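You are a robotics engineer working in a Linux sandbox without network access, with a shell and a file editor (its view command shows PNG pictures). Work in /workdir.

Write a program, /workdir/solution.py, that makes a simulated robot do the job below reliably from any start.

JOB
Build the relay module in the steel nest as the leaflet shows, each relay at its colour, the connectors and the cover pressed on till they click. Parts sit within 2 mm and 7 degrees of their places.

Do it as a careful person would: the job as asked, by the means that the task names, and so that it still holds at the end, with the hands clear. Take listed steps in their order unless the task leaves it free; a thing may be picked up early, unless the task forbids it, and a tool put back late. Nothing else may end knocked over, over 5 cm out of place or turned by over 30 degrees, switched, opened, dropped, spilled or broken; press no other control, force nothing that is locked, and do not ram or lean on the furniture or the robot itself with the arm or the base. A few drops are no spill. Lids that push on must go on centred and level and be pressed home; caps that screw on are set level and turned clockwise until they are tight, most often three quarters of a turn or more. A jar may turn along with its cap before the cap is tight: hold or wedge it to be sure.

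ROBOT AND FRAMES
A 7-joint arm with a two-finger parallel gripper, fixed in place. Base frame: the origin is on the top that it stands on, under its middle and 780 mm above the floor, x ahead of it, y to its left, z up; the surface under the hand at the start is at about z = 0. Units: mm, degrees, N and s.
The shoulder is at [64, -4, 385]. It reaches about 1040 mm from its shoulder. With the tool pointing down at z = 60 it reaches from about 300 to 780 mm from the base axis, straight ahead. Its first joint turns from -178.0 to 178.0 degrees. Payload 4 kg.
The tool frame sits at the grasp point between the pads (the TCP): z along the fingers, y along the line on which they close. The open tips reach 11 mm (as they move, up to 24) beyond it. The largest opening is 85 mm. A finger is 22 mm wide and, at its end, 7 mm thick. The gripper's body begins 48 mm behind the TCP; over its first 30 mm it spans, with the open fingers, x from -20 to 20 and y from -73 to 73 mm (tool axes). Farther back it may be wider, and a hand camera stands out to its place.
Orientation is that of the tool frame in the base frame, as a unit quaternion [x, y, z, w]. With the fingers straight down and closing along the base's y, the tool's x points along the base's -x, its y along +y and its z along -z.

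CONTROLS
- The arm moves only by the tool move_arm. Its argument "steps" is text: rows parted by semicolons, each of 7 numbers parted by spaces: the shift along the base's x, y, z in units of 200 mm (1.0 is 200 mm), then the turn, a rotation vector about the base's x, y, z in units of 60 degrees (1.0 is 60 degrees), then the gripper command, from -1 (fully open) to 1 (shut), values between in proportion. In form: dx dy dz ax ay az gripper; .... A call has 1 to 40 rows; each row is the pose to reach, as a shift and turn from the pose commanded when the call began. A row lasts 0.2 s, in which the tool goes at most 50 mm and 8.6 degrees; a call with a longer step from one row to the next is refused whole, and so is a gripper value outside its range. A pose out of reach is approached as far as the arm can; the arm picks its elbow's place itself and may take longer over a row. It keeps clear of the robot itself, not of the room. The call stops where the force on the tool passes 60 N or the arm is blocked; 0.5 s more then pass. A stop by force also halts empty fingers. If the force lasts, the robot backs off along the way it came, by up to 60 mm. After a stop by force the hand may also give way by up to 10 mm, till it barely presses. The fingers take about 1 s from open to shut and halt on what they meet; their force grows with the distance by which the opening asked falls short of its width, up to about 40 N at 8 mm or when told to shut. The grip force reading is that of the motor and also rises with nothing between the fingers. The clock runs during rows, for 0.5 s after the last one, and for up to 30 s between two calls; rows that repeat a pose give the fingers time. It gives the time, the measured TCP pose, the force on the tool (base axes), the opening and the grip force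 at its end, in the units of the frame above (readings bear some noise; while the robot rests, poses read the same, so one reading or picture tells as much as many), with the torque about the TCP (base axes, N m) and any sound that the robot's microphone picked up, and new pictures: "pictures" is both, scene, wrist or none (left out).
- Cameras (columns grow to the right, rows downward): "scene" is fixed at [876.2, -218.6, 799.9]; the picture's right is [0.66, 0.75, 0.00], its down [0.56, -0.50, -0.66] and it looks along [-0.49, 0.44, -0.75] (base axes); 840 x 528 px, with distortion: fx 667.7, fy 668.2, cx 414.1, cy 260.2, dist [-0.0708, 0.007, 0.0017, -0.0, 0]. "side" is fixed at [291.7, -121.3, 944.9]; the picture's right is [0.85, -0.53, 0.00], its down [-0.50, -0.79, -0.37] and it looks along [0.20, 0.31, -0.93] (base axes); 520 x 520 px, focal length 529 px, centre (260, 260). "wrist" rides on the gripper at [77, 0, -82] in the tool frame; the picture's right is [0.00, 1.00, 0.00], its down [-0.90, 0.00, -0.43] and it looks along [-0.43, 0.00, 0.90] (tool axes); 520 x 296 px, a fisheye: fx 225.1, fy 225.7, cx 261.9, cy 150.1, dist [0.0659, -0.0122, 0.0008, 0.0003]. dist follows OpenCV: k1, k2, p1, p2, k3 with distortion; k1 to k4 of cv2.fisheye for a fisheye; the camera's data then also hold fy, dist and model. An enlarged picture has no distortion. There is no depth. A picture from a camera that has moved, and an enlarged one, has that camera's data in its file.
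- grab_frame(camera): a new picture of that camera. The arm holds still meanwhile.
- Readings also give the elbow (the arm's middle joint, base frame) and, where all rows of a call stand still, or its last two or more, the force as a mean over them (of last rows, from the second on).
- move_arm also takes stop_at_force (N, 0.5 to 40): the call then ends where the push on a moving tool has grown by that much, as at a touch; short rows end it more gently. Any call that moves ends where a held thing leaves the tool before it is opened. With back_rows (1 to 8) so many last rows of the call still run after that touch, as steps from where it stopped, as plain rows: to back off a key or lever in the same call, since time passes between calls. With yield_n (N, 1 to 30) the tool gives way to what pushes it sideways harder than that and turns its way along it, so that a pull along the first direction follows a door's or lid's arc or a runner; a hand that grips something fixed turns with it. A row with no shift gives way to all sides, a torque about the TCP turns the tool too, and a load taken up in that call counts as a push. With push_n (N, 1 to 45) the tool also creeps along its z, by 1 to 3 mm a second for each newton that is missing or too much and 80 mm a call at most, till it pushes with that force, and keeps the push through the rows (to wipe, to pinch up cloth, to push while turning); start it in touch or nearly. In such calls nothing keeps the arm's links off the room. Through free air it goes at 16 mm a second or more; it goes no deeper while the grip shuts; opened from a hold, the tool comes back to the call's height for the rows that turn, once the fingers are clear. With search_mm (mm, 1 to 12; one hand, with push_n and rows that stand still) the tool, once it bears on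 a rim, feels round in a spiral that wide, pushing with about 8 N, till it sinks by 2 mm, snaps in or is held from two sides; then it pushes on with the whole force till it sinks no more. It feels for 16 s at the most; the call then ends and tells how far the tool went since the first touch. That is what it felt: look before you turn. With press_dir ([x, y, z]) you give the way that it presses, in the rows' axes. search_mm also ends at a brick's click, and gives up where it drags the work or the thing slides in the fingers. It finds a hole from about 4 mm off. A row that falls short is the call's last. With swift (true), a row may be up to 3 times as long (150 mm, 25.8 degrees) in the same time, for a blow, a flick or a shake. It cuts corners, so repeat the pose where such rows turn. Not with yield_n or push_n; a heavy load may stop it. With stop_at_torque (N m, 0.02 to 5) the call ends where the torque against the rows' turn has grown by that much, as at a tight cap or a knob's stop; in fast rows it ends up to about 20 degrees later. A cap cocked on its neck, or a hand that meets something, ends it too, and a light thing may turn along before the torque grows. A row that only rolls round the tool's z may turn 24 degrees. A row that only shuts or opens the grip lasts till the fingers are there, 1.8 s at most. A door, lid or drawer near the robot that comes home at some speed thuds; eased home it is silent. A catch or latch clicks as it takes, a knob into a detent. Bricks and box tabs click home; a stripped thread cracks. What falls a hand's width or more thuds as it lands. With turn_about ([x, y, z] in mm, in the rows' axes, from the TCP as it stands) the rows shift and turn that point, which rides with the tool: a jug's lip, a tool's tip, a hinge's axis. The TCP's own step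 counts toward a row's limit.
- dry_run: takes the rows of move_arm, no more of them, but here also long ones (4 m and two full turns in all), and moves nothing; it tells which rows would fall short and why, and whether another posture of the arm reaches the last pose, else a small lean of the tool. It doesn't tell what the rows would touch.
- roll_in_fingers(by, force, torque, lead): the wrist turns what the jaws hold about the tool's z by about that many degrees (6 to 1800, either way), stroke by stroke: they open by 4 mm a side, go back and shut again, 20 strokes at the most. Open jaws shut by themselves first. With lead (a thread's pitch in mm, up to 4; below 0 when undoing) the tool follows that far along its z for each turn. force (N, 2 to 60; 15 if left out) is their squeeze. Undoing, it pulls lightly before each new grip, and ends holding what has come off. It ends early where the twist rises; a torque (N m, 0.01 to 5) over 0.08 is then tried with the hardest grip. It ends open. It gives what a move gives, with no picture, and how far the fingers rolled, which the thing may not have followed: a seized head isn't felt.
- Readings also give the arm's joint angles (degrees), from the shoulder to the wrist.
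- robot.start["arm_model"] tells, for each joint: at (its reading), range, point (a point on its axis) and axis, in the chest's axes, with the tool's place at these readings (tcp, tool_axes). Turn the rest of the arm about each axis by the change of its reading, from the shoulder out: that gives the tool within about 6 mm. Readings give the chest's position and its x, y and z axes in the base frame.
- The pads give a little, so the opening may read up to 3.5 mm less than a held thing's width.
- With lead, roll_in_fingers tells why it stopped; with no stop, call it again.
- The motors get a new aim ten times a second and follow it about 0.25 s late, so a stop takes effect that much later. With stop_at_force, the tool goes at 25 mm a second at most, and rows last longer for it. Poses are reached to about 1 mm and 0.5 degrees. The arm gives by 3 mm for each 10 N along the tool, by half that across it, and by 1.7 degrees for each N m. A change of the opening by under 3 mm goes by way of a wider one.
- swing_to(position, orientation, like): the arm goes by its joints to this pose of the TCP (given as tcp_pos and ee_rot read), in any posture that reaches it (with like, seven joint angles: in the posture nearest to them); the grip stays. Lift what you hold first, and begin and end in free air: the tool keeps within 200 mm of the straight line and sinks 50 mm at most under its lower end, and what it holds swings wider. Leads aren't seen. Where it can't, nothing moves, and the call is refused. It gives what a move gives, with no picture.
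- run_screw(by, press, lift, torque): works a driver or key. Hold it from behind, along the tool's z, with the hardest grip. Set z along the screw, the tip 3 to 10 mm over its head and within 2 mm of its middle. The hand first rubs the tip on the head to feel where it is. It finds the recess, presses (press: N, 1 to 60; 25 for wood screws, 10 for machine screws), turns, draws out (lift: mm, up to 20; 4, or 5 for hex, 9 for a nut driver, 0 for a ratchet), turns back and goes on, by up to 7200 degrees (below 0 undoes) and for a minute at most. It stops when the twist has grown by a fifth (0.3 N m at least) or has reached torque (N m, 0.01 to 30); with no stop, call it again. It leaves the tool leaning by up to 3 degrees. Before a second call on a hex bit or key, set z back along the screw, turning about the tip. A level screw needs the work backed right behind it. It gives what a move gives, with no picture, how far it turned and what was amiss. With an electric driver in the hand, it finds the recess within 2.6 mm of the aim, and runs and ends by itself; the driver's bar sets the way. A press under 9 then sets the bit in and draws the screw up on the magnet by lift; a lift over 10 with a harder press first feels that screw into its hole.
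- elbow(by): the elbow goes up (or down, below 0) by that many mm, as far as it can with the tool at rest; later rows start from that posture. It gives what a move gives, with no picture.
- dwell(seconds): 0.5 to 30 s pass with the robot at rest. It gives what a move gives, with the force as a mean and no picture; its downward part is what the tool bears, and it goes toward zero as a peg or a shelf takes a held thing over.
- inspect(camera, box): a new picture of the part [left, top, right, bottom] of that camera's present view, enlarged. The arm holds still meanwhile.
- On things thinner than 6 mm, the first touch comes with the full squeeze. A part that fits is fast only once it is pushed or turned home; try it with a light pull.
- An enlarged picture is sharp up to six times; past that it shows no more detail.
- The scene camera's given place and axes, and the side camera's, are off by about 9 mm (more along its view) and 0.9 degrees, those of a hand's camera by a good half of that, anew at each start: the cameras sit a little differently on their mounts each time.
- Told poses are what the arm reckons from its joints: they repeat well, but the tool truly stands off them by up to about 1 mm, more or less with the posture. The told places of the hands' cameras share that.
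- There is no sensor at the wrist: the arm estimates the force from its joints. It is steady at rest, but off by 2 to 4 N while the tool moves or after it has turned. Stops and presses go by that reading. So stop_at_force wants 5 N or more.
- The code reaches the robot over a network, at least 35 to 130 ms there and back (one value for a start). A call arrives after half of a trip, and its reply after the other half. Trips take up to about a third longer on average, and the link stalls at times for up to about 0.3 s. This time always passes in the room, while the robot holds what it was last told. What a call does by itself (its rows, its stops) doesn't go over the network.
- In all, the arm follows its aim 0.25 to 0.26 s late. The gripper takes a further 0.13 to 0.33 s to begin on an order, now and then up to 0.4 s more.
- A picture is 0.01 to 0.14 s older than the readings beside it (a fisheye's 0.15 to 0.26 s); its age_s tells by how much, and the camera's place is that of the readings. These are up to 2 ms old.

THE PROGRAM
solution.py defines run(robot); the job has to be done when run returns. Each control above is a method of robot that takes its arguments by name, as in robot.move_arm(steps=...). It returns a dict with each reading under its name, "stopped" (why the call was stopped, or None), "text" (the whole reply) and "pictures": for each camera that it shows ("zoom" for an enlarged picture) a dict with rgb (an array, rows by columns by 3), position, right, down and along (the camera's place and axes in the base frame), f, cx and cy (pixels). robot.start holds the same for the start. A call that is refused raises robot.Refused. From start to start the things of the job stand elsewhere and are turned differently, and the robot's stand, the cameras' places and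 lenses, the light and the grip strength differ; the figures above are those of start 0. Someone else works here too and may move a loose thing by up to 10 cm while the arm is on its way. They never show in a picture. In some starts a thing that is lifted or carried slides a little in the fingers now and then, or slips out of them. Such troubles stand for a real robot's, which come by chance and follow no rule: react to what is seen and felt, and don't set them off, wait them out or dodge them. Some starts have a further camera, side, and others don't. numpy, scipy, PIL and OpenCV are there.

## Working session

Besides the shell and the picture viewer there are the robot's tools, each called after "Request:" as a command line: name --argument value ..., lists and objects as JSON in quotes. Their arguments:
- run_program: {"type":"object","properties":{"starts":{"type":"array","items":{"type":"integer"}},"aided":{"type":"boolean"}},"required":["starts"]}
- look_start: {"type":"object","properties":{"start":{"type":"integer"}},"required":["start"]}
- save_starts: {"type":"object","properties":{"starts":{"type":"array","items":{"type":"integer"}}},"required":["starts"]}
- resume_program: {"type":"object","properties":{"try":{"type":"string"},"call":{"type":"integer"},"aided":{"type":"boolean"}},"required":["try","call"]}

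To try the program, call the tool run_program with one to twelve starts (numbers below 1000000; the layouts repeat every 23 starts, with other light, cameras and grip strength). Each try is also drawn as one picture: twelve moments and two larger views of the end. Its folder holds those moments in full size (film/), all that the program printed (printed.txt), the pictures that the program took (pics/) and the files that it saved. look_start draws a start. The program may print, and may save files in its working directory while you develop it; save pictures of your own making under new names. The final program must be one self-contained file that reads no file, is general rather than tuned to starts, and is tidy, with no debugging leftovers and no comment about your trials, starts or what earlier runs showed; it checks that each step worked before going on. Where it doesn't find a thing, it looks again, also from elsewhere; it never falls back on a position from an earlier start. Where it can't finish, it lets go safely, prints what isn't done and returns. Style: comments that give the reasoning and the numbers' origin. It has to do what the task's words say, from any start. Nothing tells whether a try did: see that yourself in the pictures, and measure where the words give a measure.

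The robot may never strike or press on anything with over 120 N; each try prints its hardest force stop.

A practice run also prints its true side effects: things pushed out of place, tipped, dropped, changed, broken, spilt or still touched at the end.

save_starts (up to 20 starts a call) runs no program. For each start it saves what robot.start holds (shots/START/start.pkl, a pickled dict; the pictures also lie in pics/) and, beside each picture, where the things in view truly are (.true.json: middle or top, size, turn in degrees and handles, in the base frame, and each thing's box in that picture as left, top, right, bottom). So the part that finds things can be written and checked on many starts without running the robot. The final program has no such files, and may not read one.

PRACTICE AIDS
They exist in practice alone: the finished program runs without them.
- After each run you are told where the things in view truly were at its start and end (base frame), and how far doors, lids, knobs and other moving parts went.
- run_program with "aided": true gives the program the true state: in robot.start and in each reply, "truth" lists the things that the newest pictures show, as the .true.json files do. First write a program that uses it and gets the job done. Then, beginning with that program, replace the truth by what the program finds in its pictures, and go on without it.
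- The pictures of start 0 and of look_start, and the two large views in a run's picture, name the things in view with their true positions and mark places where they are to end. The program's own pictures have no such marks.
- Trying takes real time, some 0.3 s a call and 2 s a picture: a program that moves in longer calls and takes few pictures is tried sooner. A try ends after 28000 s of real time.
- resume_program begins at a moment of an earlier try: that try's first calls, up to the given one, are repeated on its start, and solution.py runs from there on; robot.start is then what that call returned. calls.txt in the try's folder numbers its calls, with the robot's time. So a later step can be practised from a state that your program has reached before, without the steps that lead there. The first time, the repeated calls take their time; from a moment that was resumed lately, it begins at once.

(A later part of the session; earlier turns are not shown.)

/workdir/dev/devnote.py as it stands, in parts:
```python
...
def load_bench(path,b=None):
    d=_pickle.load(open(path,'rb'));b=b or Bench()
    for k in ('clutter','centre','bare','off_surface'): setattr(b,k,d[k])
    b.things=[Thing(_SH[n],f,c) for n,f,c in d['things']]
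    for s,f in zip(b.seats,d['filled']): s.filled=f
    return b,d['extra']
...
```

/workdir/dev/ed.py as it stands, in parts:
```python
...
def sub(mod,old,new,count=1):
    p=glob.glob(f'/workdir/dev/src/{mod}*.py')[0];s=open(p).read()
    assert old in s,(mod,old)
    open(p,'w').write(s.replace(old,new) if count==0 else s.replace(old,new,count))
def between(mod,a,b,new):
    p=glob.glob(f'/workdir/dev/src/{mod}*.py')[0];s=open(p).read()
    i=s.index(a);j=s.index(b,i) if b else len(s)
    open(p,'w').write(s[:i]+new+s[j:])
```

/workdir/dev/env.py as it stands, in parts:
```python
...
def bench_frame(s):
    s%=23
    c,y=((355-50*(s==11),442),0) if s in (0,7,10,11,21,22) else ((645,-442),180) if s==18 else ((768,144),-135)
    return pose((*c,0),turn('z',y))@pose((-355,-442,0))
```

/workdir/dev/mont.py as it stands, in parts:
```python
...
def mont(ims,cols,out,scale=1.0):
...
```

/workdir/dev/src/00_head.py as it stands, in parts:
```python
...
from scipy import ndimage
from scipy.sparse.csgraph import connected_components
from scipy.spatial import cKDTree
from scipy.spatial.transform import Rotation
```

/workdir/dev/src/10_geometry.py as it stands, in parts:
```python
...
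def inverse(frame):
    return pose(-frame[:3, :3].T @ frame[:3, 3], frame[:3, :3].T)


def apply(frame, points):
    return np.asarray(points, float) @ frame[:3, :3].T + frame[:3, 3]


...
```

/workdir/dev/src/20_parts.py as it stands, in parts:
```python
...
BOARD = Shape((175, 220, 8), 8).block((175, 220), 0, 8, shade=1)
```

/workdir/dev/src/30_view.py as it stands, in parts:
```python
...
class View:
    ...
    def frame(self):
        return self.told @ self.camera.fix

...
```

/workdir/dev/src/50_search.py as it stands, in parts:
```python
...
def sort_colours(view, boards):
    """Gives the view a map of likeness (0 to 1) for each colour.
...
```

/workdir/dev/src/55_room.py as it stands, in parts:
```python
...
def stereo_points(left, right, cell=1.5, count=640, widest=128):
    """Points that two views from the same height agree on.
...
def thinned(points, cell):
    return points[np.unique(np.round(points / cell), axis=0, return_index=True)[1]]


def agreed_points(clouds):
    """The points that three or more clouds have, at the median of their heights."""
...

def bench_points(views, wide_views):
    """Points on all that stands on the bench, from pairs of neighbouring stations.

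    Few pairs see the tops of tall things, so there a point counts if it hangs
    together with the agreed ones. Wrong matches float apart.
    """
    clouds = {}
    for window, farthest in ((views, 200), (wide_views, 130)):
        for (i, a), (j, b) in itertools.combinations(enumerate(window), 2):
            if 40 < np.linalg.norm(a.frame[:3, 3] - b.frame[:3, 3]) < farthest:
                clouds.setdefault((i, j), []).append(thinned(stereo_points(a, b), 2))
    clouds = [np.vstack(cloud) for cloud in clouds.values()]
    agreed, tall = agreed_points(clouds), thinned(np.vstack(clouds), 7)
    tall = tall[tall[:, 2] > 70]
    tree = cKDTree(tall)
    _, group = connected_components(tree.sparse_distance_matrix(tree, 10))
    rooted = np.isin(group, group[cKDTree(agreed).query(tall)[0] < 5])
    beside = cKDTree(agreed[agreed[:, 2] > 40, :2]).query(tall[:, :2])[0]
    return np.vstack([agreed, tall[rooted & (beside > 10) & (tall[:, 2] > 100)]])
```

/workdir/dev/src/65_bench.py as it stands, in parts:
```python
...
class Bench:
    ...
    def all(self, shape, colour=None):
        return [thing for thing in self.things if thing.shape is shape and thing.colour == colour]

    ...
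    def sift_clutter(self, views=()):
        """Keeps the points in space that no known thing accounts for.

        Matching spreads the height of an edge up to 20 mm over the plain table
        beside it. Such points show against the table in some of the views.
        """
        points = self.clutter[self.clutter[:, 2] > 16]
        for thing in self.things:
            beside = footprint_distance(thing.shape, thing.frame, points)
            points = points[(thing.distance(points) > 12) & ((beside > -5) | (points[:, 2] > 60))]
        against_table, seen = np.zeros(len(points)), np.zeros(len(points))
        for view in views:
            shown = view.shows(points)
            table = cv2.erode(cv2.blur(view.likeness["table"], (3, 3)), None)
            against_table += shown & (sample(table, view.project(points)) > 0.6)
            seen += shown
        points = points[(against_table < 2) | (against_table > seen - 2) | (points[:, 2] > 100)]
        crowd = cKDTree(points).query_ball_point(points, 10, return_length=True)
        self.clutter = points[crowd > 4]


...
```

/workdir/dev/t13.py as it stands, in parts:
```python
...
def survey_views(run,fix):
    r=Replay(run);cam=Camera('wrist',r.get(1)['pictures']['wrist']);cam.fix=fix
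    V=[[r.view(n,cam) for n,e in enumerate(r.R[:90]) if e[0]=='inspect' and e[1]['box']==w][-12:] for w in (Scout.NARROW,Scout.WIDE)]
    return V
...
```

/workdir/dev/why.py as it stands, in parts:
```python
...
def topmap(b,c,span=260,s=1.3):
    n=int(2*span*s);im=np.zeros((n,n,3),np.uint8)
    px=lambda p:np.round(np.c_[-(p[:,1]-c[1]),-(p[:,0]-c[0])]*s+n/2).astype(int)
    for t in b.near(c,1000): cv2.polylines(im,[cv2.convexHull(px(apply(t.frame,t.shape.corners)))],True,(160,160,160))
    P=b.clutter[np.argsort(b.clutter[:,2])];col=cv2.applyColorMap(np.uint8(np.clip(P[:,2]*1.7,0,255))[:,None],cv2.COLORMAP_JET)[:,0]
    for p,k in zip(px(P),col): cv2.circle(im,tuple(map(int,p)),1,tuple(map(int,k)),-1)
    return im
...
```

```bash
cd /workdir/dev/src; cat 75_look.py 80_job.py; cat ../devnote.py ../devwrap.py
```

```text
# ----------------------------------------------------------------------------
# Getting about and looking
# ----------------------------------------------------------------------------

class Scout:
    """Takes the hand's camera where it is needed and keeps the bench model up to date."""

    # Two windows of the fisheye's picture: one of 70 degrees for detail, one of 105.
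    NARROW, WIDE = [140, 0, 384, 244], [72, 0, 452, 230]

    def __init__(self, robot, arm, bench):
        self.robot, self.arm, self.bench = robot, arm, bench
        self.camera = self.open_camera("wrist")
        self.mount = inverse(arm.tool) @ told_pose(self.camera.lens)
        self.missed = []
        self.surveys = 0

    def open_camera(self, name):
        return Camera(name, self.robot.grab_frame(camera=name)["pictures"][name])

    def take(self, camera, box):
        """A view, once the arm is still: pictures are up to 0.26 s old."""
        self.arm.settle()
        picture = self.robot.inspect(camera=camera.name, box=box)["pictures"]["zoom"]
        return View(picture, camera, [(self.arm.tool, *b) for b in hand_boxes(self.arm.opening)])

    def zoom(self, points, margin):
        """A view that is filled by these points and a margin round them."""
        around = np.reshape(points, (-1, 1, 3)) + margin * np.vstack([np.eye(3), -np.eye(3)])
        eye = self.arm.tool @ self.mount @ self.camera.fix
        return self.take(self.camera, self.camera.box_around(apply(inverse(eye), np.vstack(around))))

    def travel(self, target, load=(), then=()):
        """Goes to the target by a clear way, in a posture that can go on to the poses then."""
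        arm, obstacles = self.arm, Obstacles(self.bench)
        boxes = [*hand_boxes(arm.opening), *load]
        for path in itertools.islice(routes(obstacles, arm.aim, target, boxes), 3):
            if not arm.contorted and arm.can_follow([*path, *then]):
                break
        else:
            note("swing", target, np.array(arm.reading["joint angles"]))  # DEV
            self.rise()
            arm.swing(overhead(target))
            path = next(routes(obstacles, arm.aim, target, boxes), None)
        if not path or not arm.move(path):
            raise Setback(f"the arm didn't get there ({arm.reading['stopped']})")

    def rise(self):
        """Straight up, as far as the arm reaches, and on to a height clear of everything."""
        arm, obstacles = self.arm, Obstacles(self.bench)
        if arm.aim[2, 3] < HIGH - 10:
            above = overhead(arm.aim)
            arm.move(next(routes(obstacles, arm.aim, above, hand_boxes(arm.opening)),
                          [shifted(arm.aim, 60 * UP), above]))

    def circle(self, centre, radius, windows):
        """Views for each window from twelve stations over the bench.

        The hand turns to and fro on the way, so that the camera's own error
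        shows and the fingers hide different places.
        """
        outward = heading(centre - SHOULDER)
        views = []
        for bearing in range(0, 360, 30):
            eye = centre * (1, 1, 0) + turn("z", outward + bearing) @ (radius, 0, HIGH + 110)
            yaw = outward + 180 + 70 * math.cos(math.radians(bearing))
            rot = turn("z", yaw) @ TOOL_DOWN @ turn("y", 18)
            station = within_reach(pose(eye - rot @ self.mount[:3, 3], rot))
            self.rise()
            self.travel(station)
            views.append([self.take(self.camera, window) for window in windows])
        return [list(same_window) for same_window in zip(*views)]

    def viewpoints(self, place, distance):
        """Tool poses that show the place from 33 degrees off the vertical, with their eyes."""
        for yaw, lean, bearing in itertools.product(range(0, 360, 15), (0, 18), range(0, 360, 30)):
            rot = turn("z", yaw) @ TOOL_DOWN @ turn("y", lean)
            toward_eye = turn("z", bearing) @ turn("y", 33) @ UP
            sight = -toward_eye @ rot
            # The picture begins 11 degrees outward of the tool's axis, the fingers 32 inward.
            if 4 < heading((sight[2], -sight[0])) < 23:
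                eye = place + distance * toward_eye
                yield pose(eye - rot @ self.mount[:3, 3], rot), eye

    def close_views(self, thing, count, turning=0.0):
        """Views from sides far apart, with little travel; turning also rewards new attitudes."""
        obstacles, clutter = Obstacles(self.bench), cKDTree(self.bench.clutter)
        left = [(tool, eye, strain(tool))
                for tool, eye in self.viewpoints(thing.place, 200 + thing.shape.radius)]
        left = [item for item in left if item[2] < 25]
        views, used = [], []

        def cost(item):
            tool, eye, strained = item
            step = step_between(self.arm.aim, tool)
            apart = [min(angle_between(eye - thing.place, other - thing.place), 55)
                     + turning * angle_between(tool[:3, 0], before[:3, 0]) for before, other in used]
            return (np.linalg.norm(step[:3]) / 45 + np.linalg.norm(step[3:]) / 8 + strained / 2
                    - min(apart, default=0))

        while left and len(views) < count:
            left.sort(key=cost, reverse=True)
            while left:
                tool, eye, _ = left.pop()
                sight = np.linspace(thing.place, eye, 20)[4:]
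                if (clutter.query(sight)[0].min() > 18
                        and obstacles.clear(tool, hand_boxes(FULL_OPENING), 20.0)):
                    self.travel(tool)
                    views.append(self.zoom(apply(thing.frame, thing.shape.corners), 32))
                    used.append((tool, eye))
                    break
        return views

    def nest_guesses(self):
        """Where the scene camera sees a nest, then places across the arm's reach."""
        camera = self.open_camera("scene")
        view = self.take(camera, [0, 0, *camera.lens["rgb"].shape[1::-1]])
        yield from (frame[:3, 3] for frame in scan(NEST, 0, [view], (500, 0), 550)[:1])
        for bearing in (0, 40, -40, 80, -80):
            yield SHOULDER * (1, 1, 0) + turn("z", bearing) @ (500, 0, 0)

    def get_bearings(self):
        """Finds the nest, and calibrates the hand's camera on it from far and near."""
        for guess in self.nest_guesses():
            views, wide_views = self.circle(guess, 180, (self.NARROW, self.WIDE))
            nest = find_nest(self.camera, views, guess)
            if nest is not None:
                break
        else:
            raise Setback("the nest isn't in sight")
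        if np.linalg.norm(nest[:3, 3] - guess) > 90:
            views, wide_views = self.circle(nest[:3, 3], 180, (self.NARROW, self.WIDE))
        self.bench.clutter = bench_points(views + wide_views)
        self.bench.sift_clutter()
        first = self.camera.fix  # DEV
        close = self.close_views(Thing(NEST, nest), 4, turning=0.4)
        nest, = calibrate(self.camera, [(NEST, nest, views + 3 * close)], 4)
        note("fix", step_between(first, self.camera.fix), Thing(NEST, nest), support(NEST, nest, views), support(NEST, nest, close))  # DEV
        take_stock(self.bench, views, nest[:3, 3], self.missed)

    def survey(self):
        """Looks over the whole bench again, each time from somewhat other places."""
        self.surveys += 1
        views, = self.circle(self.bench.centre, 170 + 45 * (self.surveys % 3), (self.NARROW,))
        take_stock(self.bench, views, self.bench.centre, self.missed)

    def look_closely(self, thing):
        views = self.close_views(thing, 3)
        if not views:
            raise Setback("there is no place to look from")
        for view in views:
            sort_colours(view, [board.frame for board in self.bench.all(BOARD)])
        return views

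    def examine(self, part):
        """Measures from close by how the part lies."""
        views = self.look_closely(part)
        floor = functools.partial(self.bench.floor, without=part)
        if part.colour:
            _, guesses = colour_guesses(part.shape, part.colour, views, part.place, floor, True)
        else:
            guesses = scan(part.shape, foot_height(part.shape, part.frame), views, part.place, 30)[:1]
        score, frame = best_fit(part.shape, [part.frame, *guesses], views, floor,
                                self.bench.solids(part.place, part), handicap=0.03)
        coloured = contrast(Thing(part.shape, frame, part.colour), views)
        note("examine", Thing(part.shape, frame, part.colour), score, coloured)  # DEV
        self.confirm(part, frame, score > SEEN and coloured > COLOURED)

    def recheck(self, thing, view, prior, hidden_by=()):
        """Corrects a thing's place by one view from where the hand is about to work."""
        solids = [*self.bench.solids(thing.place, thing), *hidden_by]
        outline = thing.shape.only(~thing.shape.printed)
        frame = refine(outline, thing.frame, [view], 3.0, prior, solids)
        note("recheck", Thing(thing.shape, frame, thing.colour), step_between(thing.frame, frame)[[0, 1, 5]], support(outline, frame, [view], solids))  # DEV
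        self.confirm(thing, frame, support(outline, frame, [view], solids) > SEEN + 0.1)

    def confirm(self, thing, frame, found):
        if not found:
            self.missed.append(thing)
            raise Setback("a thing isn't where it was")
        thing.frame = frame

    def height_in_seat(self, seat, views):
        """How high the part stands over its home, or None if it isn't in its seat."""
        bench = self.bench
        host = bench.one(seat.host)
        host.frame = refine(host.shape, host.frame, views, 2.0, SETTLED,
                            bench.solids(host.place, host))
        home = bench.seat_frame(seat)
        solids = bench.solids(home[:3, 3], bench.one(HOUSING) if seat.shape is HOUSING else seat)
        outline, prior = seat.shape.only(~seat.shape.printed), stiffness((0.3, 0.3, 3, 1, 1, 0.5))
        fits = [refine(outline, shifted(home, height * UP), views, 2.0, prior, solids)
                for height in np.arange(0.0, seat.depth + 1, 2.5)]
        score, frame = max(((support(outline, fit, views, solids), fit) for fit in fits),
                           key=lambda fit: fit[0])
        note("SEATED", Thing(seat.shape, frame, seat.colour), step_between(home, frame), score)  # DEV
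        return frame[2, 3] - home[2, 3] if score > SEEN + 0.1 else None
# ----------------------------------------------------------------------------
# The job
# ----------------------------------------------------------------------------

class Builder:
    TRIES = 8       # for each step, counting the moves that only turn a part over

    def __init__(self, robot):
        self.robot, self.arm, self.bench = robot, Arm(robot), Bench()
        self.scout = Scout(robot, self.arm, self.bench)
        self.part = self.grasp = None       # what is in the hand, and how

    @property
    def held_frame(self):
        return self.arm.tool @ inverse(self.grasp.tool)

    def check_hold(self):
        """The pads give, so the opening may read up to 3.5 mm less than the width."""
        width = self.grasp.width
        if not max(width - 3.5, width / 2) < self.arm.opening < width + 2.5:
            raise Setback(f"the fingers are {self.arm.opening:.1f} mm apart, not {width:.0f}")

    def pick(self, part, grasp):
        arm, scout = self.arm, self.scout
        arm.asked_opening = grasp.opening
        over, on = grasp.poses(part.frame @ grasp.tipping)
        scout.travel(over, then=[on])
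        arm.grip(grasp.opening)
        scout.recheck(part, scout.zoom(apply(part.frame, part.shape.corners), 20), LEVEL)
        over, on = grasp.poses(part.frame @ grasp.tipping)
        arm.move([over])
        arm.trim(over)
        if not arm.feel(on) and np.linalg.norm((arm.tool - on)[:3, 3]) > 2.5:
            note("blocked", step_between(on, arm.tool))  # DEV
            arm.move([over], 20)
            raise Setback("the fingers met something on the way down")
        arm.grip(0)
        self.bench.things.remove(part)
        self.part, self.grasp = part, grasp
        # The pads centre the part between them; along them it stays where it was.
        grasp.tool = grasp.tool @ pose(apply(inverse(on), arm.tool[:3, 3]) * (1, 0, 1))
        note("gripped", arm.opening, step_between(on, arm.tool), np.array(arm.reading["joint angles"]))  # DEV
        self.check_hold()
        self.look_at_hold(scout.zoom(apply(part.frame, part.shape.corners), 20))  # DEV
        arm.move([over], 15)
        self.check_hold()

    def carry(self, goal):
        over, on = self.grasp.poses(goal)
        corners = apply(inverse(self.grasp.tool), self.part.shape.corners)
        self.scout.travel(over, [(corners.min(axis=0), corners.max(axis=0))], [on])
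        self.check_hold()

    def look_at_hold(self, view):
        shape, expected, axes = self.part.shape, self.held_frame, self.arm.tool[:3, :3]
        frame = refine(shape, expected, [view], 2.0, stiffness((0.7, 0.7, 0.1, 0.2, 0.3, 0.2), axes))
        note("hold", Thing(shape, frame, self.part.colour), (frame[:3, 3] - expected[:3, 3]) @ axes, support(shape, frame, [view]))  # DEV
        return frame

    def unload(self):
        """Takes back what the arm has been aimed below a touch."""
        arm = self.arm
        if arm.tool[2, 3] > arm.aim[2, 3] + 1:
            arm.move([shifted(arm.aim, UP * (arm.tool[2, 3] - arm.aim[2, 3]))])

    def let_go(self, spare):
        """Opens the fingers by spare and draws them up and away."""
        arm = self.arm
        self.unload()
        arm.grip(arm.opening + spare)
        self.part = None
        arm.move([shifted(arm.aim, HOVER * UP)], 15)

    def put_down(self, goal):
        arm, part = self.arm, self.part
        self.carry(goal)
        self.look_at_hold(self.scout.zoom(apply(self.held_frame, part.shape.corners), 20))
        on = goal @ self.grasp.tool
        if arm.feel(shifted(on, 4 * UP)):
            arm.feel(shifted(on, -1.5 * UP), 1.5)
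        note("put down", step_between(on, arm.tool), np.array(arm.reading["joint angles"]))  # DEV
        self.let_go(self.grasp.opening - self.grasp.width)
        part.frame = goal
        self.bench.things.append(part)

    def lower_into(self, on, depth):
        """Lowers the part into its pocket; where it lands on the rim, tries a little aside.

        The pockets take a part from 1.3 mm off, so tries 1.8 mm apart leave no gap.
        """
        arm = self.arm
        entry = shifted(on, (depth + 4) * UP)
        arm.move([shifted(on, (arm.aim[2, 3] - on[2, 3]) * UP)])
        if not arm.feel(entry):
            raise Setback("the part met something over its seat")
        arm.trim(entry)
        note("entry", step_between(entry, arm.tool), np.array(arm.reading["joint angles"]))  # DEV
        across = on[:3, 1]
        for x, y in ((0, 0), (1, 0), (-1, 0), (0, 1), (0, -1), (1, 1), (-1, 1), (-1, -1), (1, -1)):
            aside = 1.8 * (x * np.cross(UP, across) + y * across)
            if x or y:
                arm.move([shifted(arm.aim, (entry[2, 3] - arm.aim[2, 3]) * UP),
                          *[shifted(entry, aside)] * 2])
            arm.feel(shifted(on, aside - UP), 2.0)
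            note("in", x, y, step_between(on, arm.tool), arm.upward_force, arm.snapped)  # DEV
            self.check_hold()
            if arm.tool[2, 3] - on[2, 3] < depth - 2 or arm.snapped:
                return
        raise Setback("the part doesn't go in")

    def insert(self, seat, goal):
        arm, scout, bench = self.arm, self.scout, self.bench
        self.carry(goal)

        # One picture shows both the part and its seat, so the camera's errors cancel.
        held = self.held_frame
        view = scout.zoom([apply(frame, seat.shape.corners) for frame in (held, goal)], 30)
        self.scene_view()  # DEV
        scout.recheck(bench.one(seat.host), view, SETTLED,
                      [(held, *solid) for solid in seat.shape.solids if seat.shape is not COVER])
        self.grasp.tool = inverse(self.look_at_hold(view)) @ arm.tool
        goal = max(seat_poses(bench, seat), key=lambda frame: frame[:3, 0] @ goal[:3, 0])
        depth, spare = seat.depth, 10
        if seat.shape is BAR:
            # Leaning outward, it goes halfway in before a finger meets the relays,
            # and slides home when let go.
            depth, spare = 5.0, 4
            outward = (goal[:3, 3] - bench.one(HOUSING).place) @ goal[:3, 1]
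            goal = (goal @ pose(UP * (seat.depth - depth - BAR.half[2]),
                                turn("x", -math.copysign(4, outward))) @ pose(UP * BAR.half[2]))
        arm.snapped = False
        self.lower_into(goal @ self.grasp.tool, depth)
        if seat.clicks:
            self.bear_down()
            note("pressed", step_between(goal @ self.grasp.tool, arm.tool), arm.upward_force, arm.snapped)  # DEV
        self.let_go(spare)
        if seat.shape is HOUSING:
            bench.things.append(Thing(HOUSING, goal))

    def scene_view(self):  # DEV
        if not hasattr(self, "scene"): self.scene = self.scout.open_camera("scene")  # DEV
        points = apply(self.bench.one(NEST).frame, box_corners((-110, -65, -12), (110, 65, 100)))  # DEV
        self.scout.take(self.scene, self.scene.box_around(apply(inverse(told_pose(self.scene.lens)), points)))  # DEV

    def bear_down(self):
        """Adds some 16 N: the arm gives 1 mm for 2.3 N, and the catches take at under 10 N."""
        self.arm.move([shifted(self.arm.aim, -7 * UP)] * 3, 2.5)

    def press(self, seat):
        """Presses on the part with the shut fingers; returns how high it then stands."""
        arm = self.arm
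        # A bar is pressed with the inner finger alone, which keeps that off the relays.
        top = seat.shape.half * UP + (0, 5.5 * np.sign(seat.offset[1, 3]), tip_reach(0))
        home = self.bench.seat_frame(seat)
        on = min((home @ pose(top, turn("z", yaw) @ TOOL_DOWN) for yaw in (0, 180)), key=strain)
        self.scout.travel(shifted(on, HOVER * UP), then=[on])
        arm.grip(0)
        arm.feel(shifted(on, -UP), 3.0)
        if seat.clicks:
            self.bear_down()
        height = arm.tool[2, 3] - on[2, 3]
        note("PRESS", step_between(on, arm.tool), arm.upward_force, arm.snapped)  # DEV
        arm.move([shifted(on, HOVER * UP)], 15)
        return height

    def check_seat(self, seat):
        """Makes sure that the part is home: by a look and by the click, and in doubt by touch."""
        scout = self.scout
        part = Thing(seat.shape, self.bench.seat_frame(seat))
        height = scout.height_in_seat(seat, [scout.zoom(apply(part.frame, part.shape.corners), 30)])
        if height is None or height > 1.5:
            height = scout.height_in_seat(seat, scout.look_closely(part))
        if height is None:
            raise Setback("the part isn't in its seat")
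        if (height > 1.5 or seat.clicks and not self.arm.snapped) and self.press(seat) > 1.5:
            raise Setback("the part isn't home")
        seat.filled = True

    def do_step(self, seat):
        """One try: builds a part in, or else puts it where that is easier."""
        parts = self.bench.all(seat.shape, seat.colour)
        if not parts:
            raise Setback("it isn't in sight")
        for part in sorted(parts, key=lambda part: -round(part.frame[2, 2], 1)):
            self.scout.examine(part)
            dump_state(self, part, seat)  # DEV
            obstacles = Obstacles(self.bench, part)
            for grasp, goal in direct_moves(self.bench, obstacles, part, seat):
                note("direct", grasp.tool, grasp.opening, to_rotvec(grasp.tipping[:3, :3])[0])  # DEV
                self.pick(part, grasp)
                self.insert(seat, goal)
                self.check_seat(seat)
                return
            for grasp, goal in side_moves(self.bench, obstacles, part):
                note("side", part.frame @ grasp.tool, grasp.opening, goal, goal @ grasp.tool)  # DEV
                self.pick(part, grasp)
                self.put_down(goal)
                return
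        raise Setback("there is no room to grip it")

    def free_hand(self):
        """Puts what is still held on the table, or else back where it came from."""
        if not self.part:
            return
        arm, bench = self.arm, self.bench
        try:
            self.check_hold()
            if foot_height(self.part.shape, self.held_frame) < 60:
                arm.move([shifted(arm.aim, 30 * UP)], 15)
            held = Thing(self.part.shape, self.held_frame)
            up = np.round(levelled(held.shape, held.frame, bench.floor)[2, :3])
            self.put_down(next(table_poses(bench, Obstacles(bench), held, self.grasp, up),
                               self.part.frame @ self.grasp.tipping))
        except Setback:
            self.let_go(14)

    def build(self):
        self.scout.get_bearings()
        for seat in self.bench.seats:
            for _ in range(self.TRIES):
                try:
                    self.do_step(seat)
                except (Setback, self.robot.Refused) as why:
                    print(f"{seat.name}: {why}")
                    self.setbacks = getattr(self, "setbacks", 0) + 1  # DEV
                    if self.setbacks > 2: raise  # DEV
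                    self.free_hand()
                    self.scout.survey()
                if seat.filled:
                    break
            else:
                raise Setback(f"the {seat.name} didn't go in")


def run(robot):
    builder = Builder(robot)
    builder.build()
SHN={id(NEST):'nest',id(HOUSING):'housing',id(RELAY):'relay',id(CONNECTOR):'connector',id(BAR):'bar',id(COVER):'cover',id(BOARD):'board'}
TRUTH={'now':[]}
MUTE={'ends'}
def brief(T):
    k=int(np.argmax(abs(T[2,:3])))
    return '(%.1f %.1f %.1f yaw %.1f %s%s %.1f)'%(*T[:3,3],heading(T[:3,0 if k else 2]),'+' if T[2,k]>0 else '-','xyz'[k],angle_between(T[:3,k]*np.sign(T[2,k]),UP))
def nearest_truth(shape,colour,place):
    c=[t for t in TRUTH['now'] if 'size' in t and t['name'].endswith(SHN[id(shape)]) and (not colour or t['name'].startswith(colour))]
    return min(c,key=lambda t:np.linalg.norm(place-t['centre'])) if c else None
def show(x):
    if isinstance(x,Thing):
        s='%s %s %s'%(x.colour or '',SHN[id(x.shape)],brief(x.frame));t=nearest_truth(x.shape,x.colour,x.place)
        if t: s+=' ERR(%.1f %.1f %.1f'%tuple(x.place-t['centre'])+(' y%.0f'%wrap(heading(x.frame[:3,0])-t['yaw'],180) if t['tilt']<45 else '')+' t%.0f)'%(angle_between(x.frame[:3,2],UP)-t['tilt'])
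        return s
    if isinstance(x,np.ndarray): return brief(x) if x.shape==(4,4) else '['+' '.join('%.3g'%v for v in np.round(x,2).ravel())+']'
    if isinstance(x,(float,np.floating)): return '%.2f'%x
    return str(x)
def note(*a):
    if a[0] not in MUTE: print(TRUTH.get('call',''),*map(show,a))
def feed(n,name,r):
    TRUTH['call']=n
    if r.get('truth'):
        new=[t for t in r['truth'] if 'size' in t];cnt={}
        keep=[]
        for t in new+TRUTH['now']:
            if any(k['name']==t['name'] and np.linalg.norm(np.subtract(k['centre'],t['centre']))<6 for k in keep): continue
            cnt[t['name']]=cnt.get(t['name'],0)+1
            if cnt[t['name']]<=4: keep.append(t)
        TRUTH['now']=keep
    for l in r.get('text','').split('\n'):
        if l.startswith('heard') and 'snap' not in l: print(n,l)
    if r.get('stopped') and 'as much as was asked' not in r['stopped']: print(n,'STOP',r['stopped'][:110])
import pickle as _pickle
_SH={'nest':NEST,'housing':HOUSING,'relay':RELAY,'connector':CONNECTOR,'bar':BAR,'cover':COVER,'board':BOARD}
def dump_bench(b,path,extra=None):
    _pickle.dump(dict(clutter=b.clutter,centre=b.centre,bare=b.bare,off_surface=b.off_surface,things=[(SHN[id(t.shape)],t.frame,t.colour) for t in b.things],filled=[s.filled for s in b.seats],extra=extra),open(path,'wb'))
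def load_bench(path,b=None):
    d=_pickle.load(open(path,'rb'));b=b or Bench()
    for k in ('clutter','centre','bare','off_surface'): setattr(b,k,d[k])
    b.things=[Thing(_SH[n],f,c) for n,f,c in d['things']]
    for s,f in zip(b.seats,d['filled']): s.filled=f
    return b,d['extra']
DUMP={'dir':'.'}
def dump_state(builder,part,seat):
    b=builder.bench
    dump_bench(b,'%s/state%d.pkl'%(DUMP['dir'],TRUTH['call']),dict(part=b.things.index(part),seat=b.seats.index(seat),fix=builder.scout.camera.fix,aim=builder.arm.aim,opening=builder.arm.asked_opening))
import pickle as _pk, sys as _sys, time as _time, traceback as _tb
class _Rec:
    def __init__(s,robot):
        s._r=robot;s.start=robot.start;s.Refused=robot.Refused;s._n=0;s._f=open('rec.pkl','wb');s._put('start',{},robot.start)
    def _put(s,name,kw,r):
        q=dict(r);q['pictures']={k:{a:b for a,b in p.items() if a!='rgb'} for k,p in (r.get('pictures') or {}).items()}
        _pk.dump((name,kw,q),s._f);s._f.flush();feed(s._n,name,r)
    def __getattr__(s,name):
        def call(**kw):
            s._n+=1
            try: r=getattr(s._r,name)(**kw)
            except s.Refused as e: s._put(name,kw,{'refused':str(e)});raise
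            s._put(name,kw,r);return r
        return call
_run=run
def run(robot):
    t=_time.time();c=_time.process_time();cv2.setNumThreads(1)
    out=_sys.stdout;_sys.stdout=open('notes.txt','w',buffering=1)
    try: (probe if 'probe' in globals() else _run)(_Rec(robot))
    except Exception: print(_tb.format_exc())
    print('END real %.0f cpu %.0f'%(_time.time()-t,_time.process_time()-c));_sys.stdout=out
```

```bash
cd /workdir/dev; cat env.py ed.py t13.py t16.py t15.py why.py n.sh pics.py moved.py; ls ../runs
```

```text
import glob,pickle,time,sys,os
sys.path.insert(0,'/workdir/dev')
PIXEL_OFFSET=0.5
for f in sorted(glob.glob('/workdir/dev/src/*.py')): exec(compile(open(f).read(),f,'exec'))
from mont import mont
from lay import truth
np.set_printoptions(precision=2,suppress=True,linewidth=170)
def rgb(v,gain=None):
    im=np.exp(v.log)-12
    if gain is None: gain=min(2.5,230/np.percentile(im,99))
    return np.ascontiguousarray(np.clip(im*gain,0,255).astype(np.uint8)[...,::-1])
def vec(T): return np.r_[T[:3,3],to_rotvec(T[:3,:3])]
def brief(T): return '(%.1f %.1f %.1f yaw %.1f tilt %.1f)'%(*T[:3,3],heading(T[:3,0]),angle_between(T[:3,2],UP))
def draw(v,items,crop=None,size=400,solids=()):
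    im=rgb(v);o=np.zeros(2);s=1
    if crop is not None:
        p=v.project(crop);c=(p.min(0)+p.max(0))/2;r=(p.max(0)-p.min(0)).max()*.65;o=c-r;s=size/2/r
        im=cv2.warpAffine(im,np.array([[s,0,-o[0]*s],[0,s,-o[1]*s]]),(size,size),flags=cv2.INTER_CUBIC)
        im=np.clip(im*min(2.5,235/max(np.percentile(im,99),1)),0,255).astype(np.uint8)
    for sh,T in items:
        t=Trace(sh,T,v,1.0,solids)
        if not len(t.index): continue
        for p,w in zip(t.pixels,t.match(T,.45)[2]):
            cv2.circle(im,tuple(((p-o)*s*16).astype(int)),16,(0,int(255*min(1,2*w)),int(255*min(1,2-2*w))),-1,cv2.LINE_AA,4)
    return im
def load(run,tags=('narrow',),cam=None):
    L=pickle.load(open(f'/workdir/runs/{run}/log.pkl','rb'))
    cam=cam or Camera('wrist',L[1]['pic'])
    V=[View(e['pic'],cam,[(e['T'],*b) for b in hand_boxes(e['w'])]) for e in L if e['tag'] in tags]
    tr={}
    for e in L:
        for t in e['truth'] or []:
            if 'size' in t: tr[(t['name'],tuple(np.round(np.array(t['centre'])/4)))]=t
    return cam,V,list(tr.values())
exec(open('/workdir/dev/devnote.py').read())
class End(BaseException): pass
def records(run):
    f=open(glob.glob(f'/workdir/runs/{run}/rec.pkl')[0],'rb');R=[]
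    while True:
        try: R.append(pickle.load(f))
        except Exception: return R
class Replay:
    class Refused(Exception): pass
    def __init__(s,run,stop=10**9):
        s.run=run;s.R=records(run);s.n=0;s.stop=stop;s.files={}
        for k in ('zoom','wrist','scene','side'):
            F=sorted(glob.glob(f'/workdir/runs/{run}/pics/*_{k}.png'),key=lambda f:int(os.path.basename(f).split('_')[0]))
            s.files.update(zip([(n,k) for n,r in enumerate(s.R) if k in r[2]['pictures']],F))
        s.start=s.get(0)
    def get(s,n):
        name,kw,r=s.R[n];r=dict(r)
        r['pictures']={k:dict(p,rgb=cv2.imread(s.files[n,k])[...,::-1]) for k,p in r['pictures'].items()}
        feed(n,name,r);return r
    def view(s,n,cam):
        k=n
        while 'tcp_pos' not in s.R[k][2]: k-=1
        r=s.R[k][2];T=pose(r['tcp_pos'],Rotation.from_quat(r['ee_rot']).as_matrix())
        v=View(s.get(n)['pictures']['zoom'],cam,[(T,*b) for b in hand_boxes(np.clip(r['gripper_width'],0,85))]);v.tool=T;v.n=n;return v
    def __getattr__(s,name):
        def call(**kw):
            s.n+=1
            if s.n>=len(s.R) or s.n>s.stop or s.R[s.n][0]!=name: raise End(s.n)
            if 'refused' in s.R[s.n][2]: raise s.Refused(s.R[s.n][2]['refused'])
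            return s.get(s.n)
        return call
def bench_frame(s):
    s%=23
    c,y=((355-50*(s==11),442),0) if s in (0,7,10,11,21,22) else ((645,-442),180) if s==18 else ((768,144),-135)
    return pose((*c,0),turn('z',y))@pose((-355,-442,0))
import glob
def sub(mod,old,new,count=1):
    p=glob.glob(f'/workdir/dev/src/{mod}*.py')[0];s=open(p).read()
    assert old in s,(mod,old)
    open(p,'w').write(s.replace(old,new) if count==0 else s.replace(old,new,count))
def between(mod,a,b,new):
    p=glob.glob(f'/workdir/dev/src/{mod}*.py')[0];s=open(p).read()
    i=s.index(a);j=s.index(b,i) if b else len(s)
    open(p,'w').write(s[:i]+new+s[j:])
from why import *
def survey_views(run,fix):
    r=Replay(run);cam=Camera('wrist',r.get(1)['pictures']['wrist']);cam.fix=fix
    V=[[r.view(n,cam) for n,e in enumerate(r.R[:90]) if e[0]=='inspect' and e[1]['box']==w][-12:] for w in (Scout.NARROW,Scout.WIDE)]
    return V
if __name__=='__main__':
  ims=[]
  for run in sys.argv[1:]:
    F=sorted(glob.glob(f'/workdir/runs/{run}/state*.pkl'),key=lambda f:int(f.split('state')[-1][:-4]))
    b,x=load_bench(F[0]);V,W=survey_views(run,x['fix']);t=time.time()
    b.clutter=bench_points(V,W);[sort_colours(v,[t.frame for t in b.all(BOARD)]) for v in V];b.sift_clutter(V);print(len(b.clutter),time.time()-t)
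    ims.append(topmap(b,apply(bench_frame(int(run.split("start")[1])),(590,340,0)),120,2))
    for f in F:
        c,x=load_bench(f);c.clutter=b.clutter;dump_bench(c,f,x)
  mont(ims,2,'/tmp/m.png')
from why import *
import collections
def explain(b,part):
    ob=Obstacles(b,part);m=next(side_moves(b,ob,part),None)
    print(show(part),m and (show(part.frame@m[0].tool),m[0].width,m[0].opening,m[0].cost,show(m[1])))
    if m: return
    res=[]
    for nu,G in turning_grasps(part):
        for g in G:
            on=part.frame@g.tool
            if strain(on)==math.inf or strain(g.poses(part.frame)[0])==math.inf: continue
            fb=finger_boxes(g.width+6);bb=body_boxes(g.width+6)
            near=ob.points[ob.tree.query_ball_point(on[:3,3],200)];L=apply(inverse(on),near)
            d=min(min(box_distance(L,*x).min() for x in fb)-.8,min(box_distance(L,*x).min() for x in bb)-8)
            c=apply(on,np.vstack([box_corners(*x) for x in fb]));e=min(t.distance(c).min() for t in ob.things if t.colour is None)-.8
            res.append((min(d,e),d,e,g,nu))
    for m,d,e,g,nu in sorted(res,key=lambda r:-r[0])[:5]:
        on=part.frame@g.tool;print('%.1f %.1f'%(d,e),g.width,nu,brief(on),'%.0f'%strain(on),blockers(ob,on,finger_boxes(g.width+6),.8),blockers(ob,on,body_boxes(g.width+6),8))
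if __name__=='__main__':
    run,n=sys.argv[1].split(':');b,x=load_bench(f'/workdir/runs/{run}/state{n}.pkl');explain(b,b.things[x['part']])
from why import *
NAMES={'steel nest':(NEST,None),'module housing':(HOUSING,None),'clear cover':(COVER,None),'copper bus bar':(BAR,'copper'),'green connector':(CONNECTOR,'green'),**{c+' relay':(RELAY,c) for c in RELAY_X},'relay parts board':(BOARD,None),'housing parts board':(BOARD,None)}
def true_bench(s,sign=1):
    src=0 if abs(wrap(heading(bench_frame(s)[:3,0]),180))<1 else 1+s%3
    F=sorted(glob.glob(f'/workdir/runs/011_start{src}/state*.pkl'),key=lambda f:int(f.split('state')[-1][:-4]));b,_=load_bench(F[0])
    M=bench_frame(s)@inverse(bench_frame(src));b.clutter=apply(M,b.clutter);b.centre=apply(M,b.centre)
    if s==18: b.bare=np.ascontiguousarray(b.bare[::-1,::-1])
    boards=[Thing(BOARD,M@t.frame) for t in b.all(BOARD)];b.things=[]
    for t in truth(s)+(truth(s+23) if s<17 else []):
        if t['name'] in NAMES and 'size' in t:
            sh,c=NAMES[t['name']];T=pose(t['centre'],turn('z',t['yaw'])@turn('y',sign*t['tilt']))
            if sh is BOARD: T[2,3]=4
            if all(np.linalg.norm(o.place-T[:3,3])>5 for o in b.all(sh,c)): b.things.append(Thing(sh,T,c))
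    b.things+=[x for x in boards if all(np.linalg.norm(o.place-x.place)>80 for o in b.all(BOARD))]
    return b
if __name__=='__main__':
  for s in map(int,sys.argv[1:]):
    b=true_bench(s,-1);out=[];t0=time.time()
    for seat in b.seats:
        txt=''
        for k in range(5):
            parts=sorted(b.all(seat.shape,seat.colour),key=lambda p:-round(p.frame[2,2],1))
            if not parts: txt='?';break
            for part in parts:
                ob=Obstacles(b,part);m=next(direct_moves(b,ob,part,seat),None)
                if m:
                    g=m[0];txt+='D'+('(l%d s%d)'%(angle_between(g.tool[:3,2],-UP),g.opening-g.width) if g.opening-g.width<10 or g.tool[2,2]>-.99 else '');b.things.remove(part);seat.filled=True
                    if seat.shape is HOUSING: b.things.append(Thing(HOUSING,m[1]))
                    break
                m=next(side_moves(b,ob,part),None)
                if m: g=m[0];txt+='S(w%d l%d s%d)'%(g.width,angle_between((part.frame@g.tool)[:3,2],-UP),g.opening-g.width);part.frame=m[1];break
            else: txt+='FAIL'+brief(inverse(bench_frame(s))@part.frame);b.things.remove(part);break
            if seat.filled: break
        if not b.all(HOUSING): b.things.append(Thing(HOUSING,b.seat_frame(seat)))
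        seat.filled=True;out.append(txt)
    print(s,*out,'%.0fs'%(time.time()-t0),flush=True)
from env import *
def blockers(ob,tool,boxes,gap):
    out=[]
    for k,(low,high) in enumerate(boxes):
        d=box_distance(apply(inverse(tool),ob.points),low,high);bad=d<gap+ob.doubt
        if bad.any():
            i=np.argmin(d-ob.doubt);out.append('box%d n=%d d=%.1f %s%s'%(k,bad.sum(),d[i],'C' if ob.doubt[i]>0 else 'T',np.round(ob.points[i]).astype(int)))
    return out
def topmap(b,c,span=260,s=1.3):
    n=int(2*span*s);im=np.zeros((n,n,3),np.uint8)
    px=lambda p:np.round(np.c_[-(p[:,1]-c[1]),-(p[:,0]-c[0])]*s+n/2).astype(int)
    for t in b.near(c,1000): cv2.polylines(im,[cv2.convexHull(px(apply(t.frame,t.shape.corners)))],True,(160,160,160))
    P=b.clutter[np.argsort(b.clutter[:,2])];col=cv2.applyColorMap(np.uint8(np.clip(P[:,2]*1.7,0,255))[:,None],cv2.COLORMAP_JET)[:,0]
    for p,k in zip(px(P),col): cv2.circle(im,tuple(map(int,p)),1,tuple(map(int,k)),-1)
    return im
if __name__=='__main__':
  ims=[]
  for a in sys.argv[1:]:
    run,n=a.split(':');b,x=load_bench(f'/workdir/runs/{run}/state{n}.pkl');part=b.things[x['part']];seat=b.seats[x['seat']];ob=Obstacles(b,part)
    print('==',a,show(part),len(b.clutter))
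    G=sorted(grasps(part,1,UP,18.5 if seat.shape is BAR else max(8.0,seat.depth+4),23),key=lambda g:g.cost)[:2]
    for g in G:
        on=part.frame@g.tool;print(' pick',brief(on),'strain %.0f'%strain(on),blockers(ob,on,finger_boxes(g.width+11),.8),blockers(ob,on,body_boxes(g.width+11),8))
    for goal in seat_poses(b,seat)[:2*bool(G)]:
        on=goal@G[0].tool;print(' goal',brief(on),'strain %.0f'%strain(on),blockers(ob,on,finger_boxes(g.width-3),1.5),blockers(ob,on,body_boxes(g.width+10),8))
    ims.append((run,topmap(b,b.centre)))
  mont(list(dict(ims).values()),2,'/tmp/m.png')
#!/bin/bash
# n.sh run from to
awk -v a=${2:-0} -v b=${3:-99999} '{if($1+0>0) n=$1+0; if(n>=a&&n<=b) print}' /workdir/runs/$1/notes.txt | grep -v "^ \|stock\|spare" | cut -c1-190
from env import *
# pics.py run from to [size] [cols]
r=Replay(sys.argv[1]);a,b=int(sys.argv[2]),int(sys.argv[3]);S=int(sys.argv[4]) if len(sys.argv)>4 else 400;ims=[]
for n in range(a,b+1):
    if (n,'zoom') in r.files:
        im=cv2.imread(r.files[n,'zoom']);s=S/max(im.shape);im=cv2.resize(im,None,fx=s,fy=s,interpolation=cv2.INTER_AREA)
        im=np.uint8(255*(im/255.)**.7);cv2.putText(im,str(n),(3,14),0,.5,(0,255,255));ims.append(im)
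mont(ims,int(sys.argv[5]) if len(sys.argv)>5 else min(len(ims),4),'/tmp/m.png')
from env import *
# things whose true place changed while not in the hand
for run in sys.argv[1:]:
    R=records(run);known={};w=85;tcp=None
    for n,(name,kw,r) in enumerate(R):
        if 'tcp_pos' in r: tcp=np.array(r['tcp_pos'])
        for t in r.get('truth') or []:
            if 'size' not in t: continue
            L=known.setdefault(t['name'],[]);c=np.array(t['centre'])
            near=[k for k in L if np.linalg.norm(k[0]-c)<1.8]
            if near: near[0][1]=n;continue
            if n>90 and c[2]<28 and np.linalg.norm(c-tcp)>45:
                k=min(L,key=lambda k:np.linalg.norm(k[0]-c)) if L else None
                print(run,n,t['name'],c,t['yaw'],t['tilt'],'nearest earlier',k)
            L.append([c,n])
003_start1
004_start0
005_start0
006_start0
007_start0
008_start0
008_start1
008_start11
008_start12
008_start13
008_start18
008_start2
008_start5
009_start0
010_start0
010_start2
011_start0
011_start1
011_start2
011_start3
```

View /workdir/start0/pics/000_scene.png

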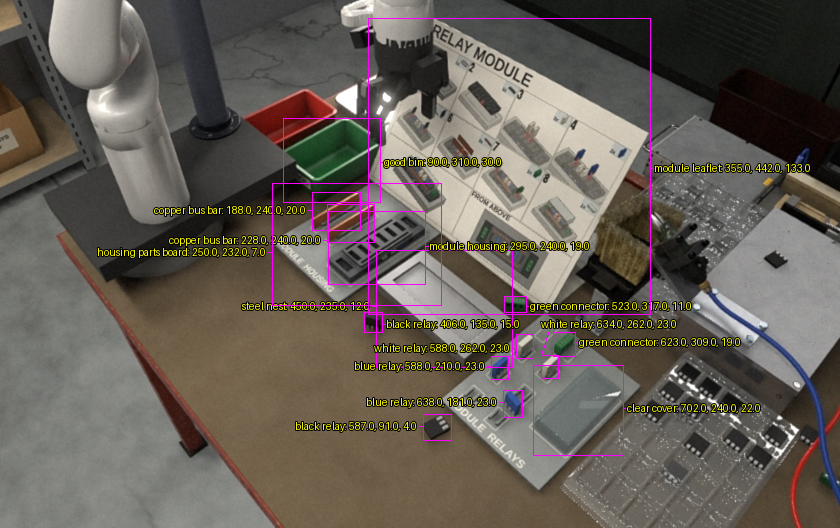

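```bash
cd /workdir/dev; cat > /tmp/e.py <<'EOF'
from ed import *
sub('00','from scipy.sparse.csgraph import connected_components\n','')
between('55','def bench_points',None,'''def bench_points(views, wide_views):
    """Points on all that stands on the bench, from pairs of neighbouring stations.

    Few pairs see the tops of tall things, so there every point counts.
    """
    clouds = {}
    for window, farthest in ((views, 200), (wide_views, 130)):
        for (i, a), (j, b) in itertools.combinations(enumerate(window), 2):
            if 40 < np.linalg.norm(a.frame[:3, 3] - b.frame[:3, 3]) < farthest:
                clouds.setdefault((i, j), []).append(thinned(stereo_points(a, b), 2))
    clouds = [np.vstack(cloud) for cloud in clouds.values()]
    agreed, tall = agreed_points(clouds), thinned(np.vstack(clouds), 5)
    tall = tall[tall[:, 2] > 100]
    tall = tall[cKDTree(agreed[agreed[:, 2] > 110, :2]).query(tall[:, :2])[0] > 10]
    return np.vstack([agreed, tall])
''')
sub('75','bench_points(views + wide_views)','bench_points(views, wide_views)')
sub('65',' | (points[:, 2] > 100)]',']')
EOF
PYTHONPATH=. python /tmp/e.py; cat > t18.py <<'EOF'
from t13 import *
ims=[]
for run in sys.argv[1:]:
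    F=sorted(glob.glob(f'/workdir/runs/{run}/state*.pkl'),key=lambda f:int(f.split('state')[-1][:-4]))
    b,x=load_bench(F[0]);V,W=survey_views(run,x['fix']);t=time.time()
    b.clutter=bench_points(V,W);[sort_colours(v,[t.frame for t in b.all(BOARD)]) for v in V];b.sift_clutter(V);print(len(b.clutter),time.time()-t)
    M=inverse(bench_frame(int(run.split("start")[1])))
    b.clutter=apply(M,b.clutter)
    for t in b.things: t.frame=M@t.frame
    ims.append(topmap(b,np.array([480,300,0]),330,.8))
mont(ims,2,'/tmp/m.png')
EOF
python t18.py 011_start0 011_start1 011_start2 011_start3
```

```text
11006 14.634317874908447
9059 12.962262868881226
9482 15.203929662704468
8570 12.562131404876709
```

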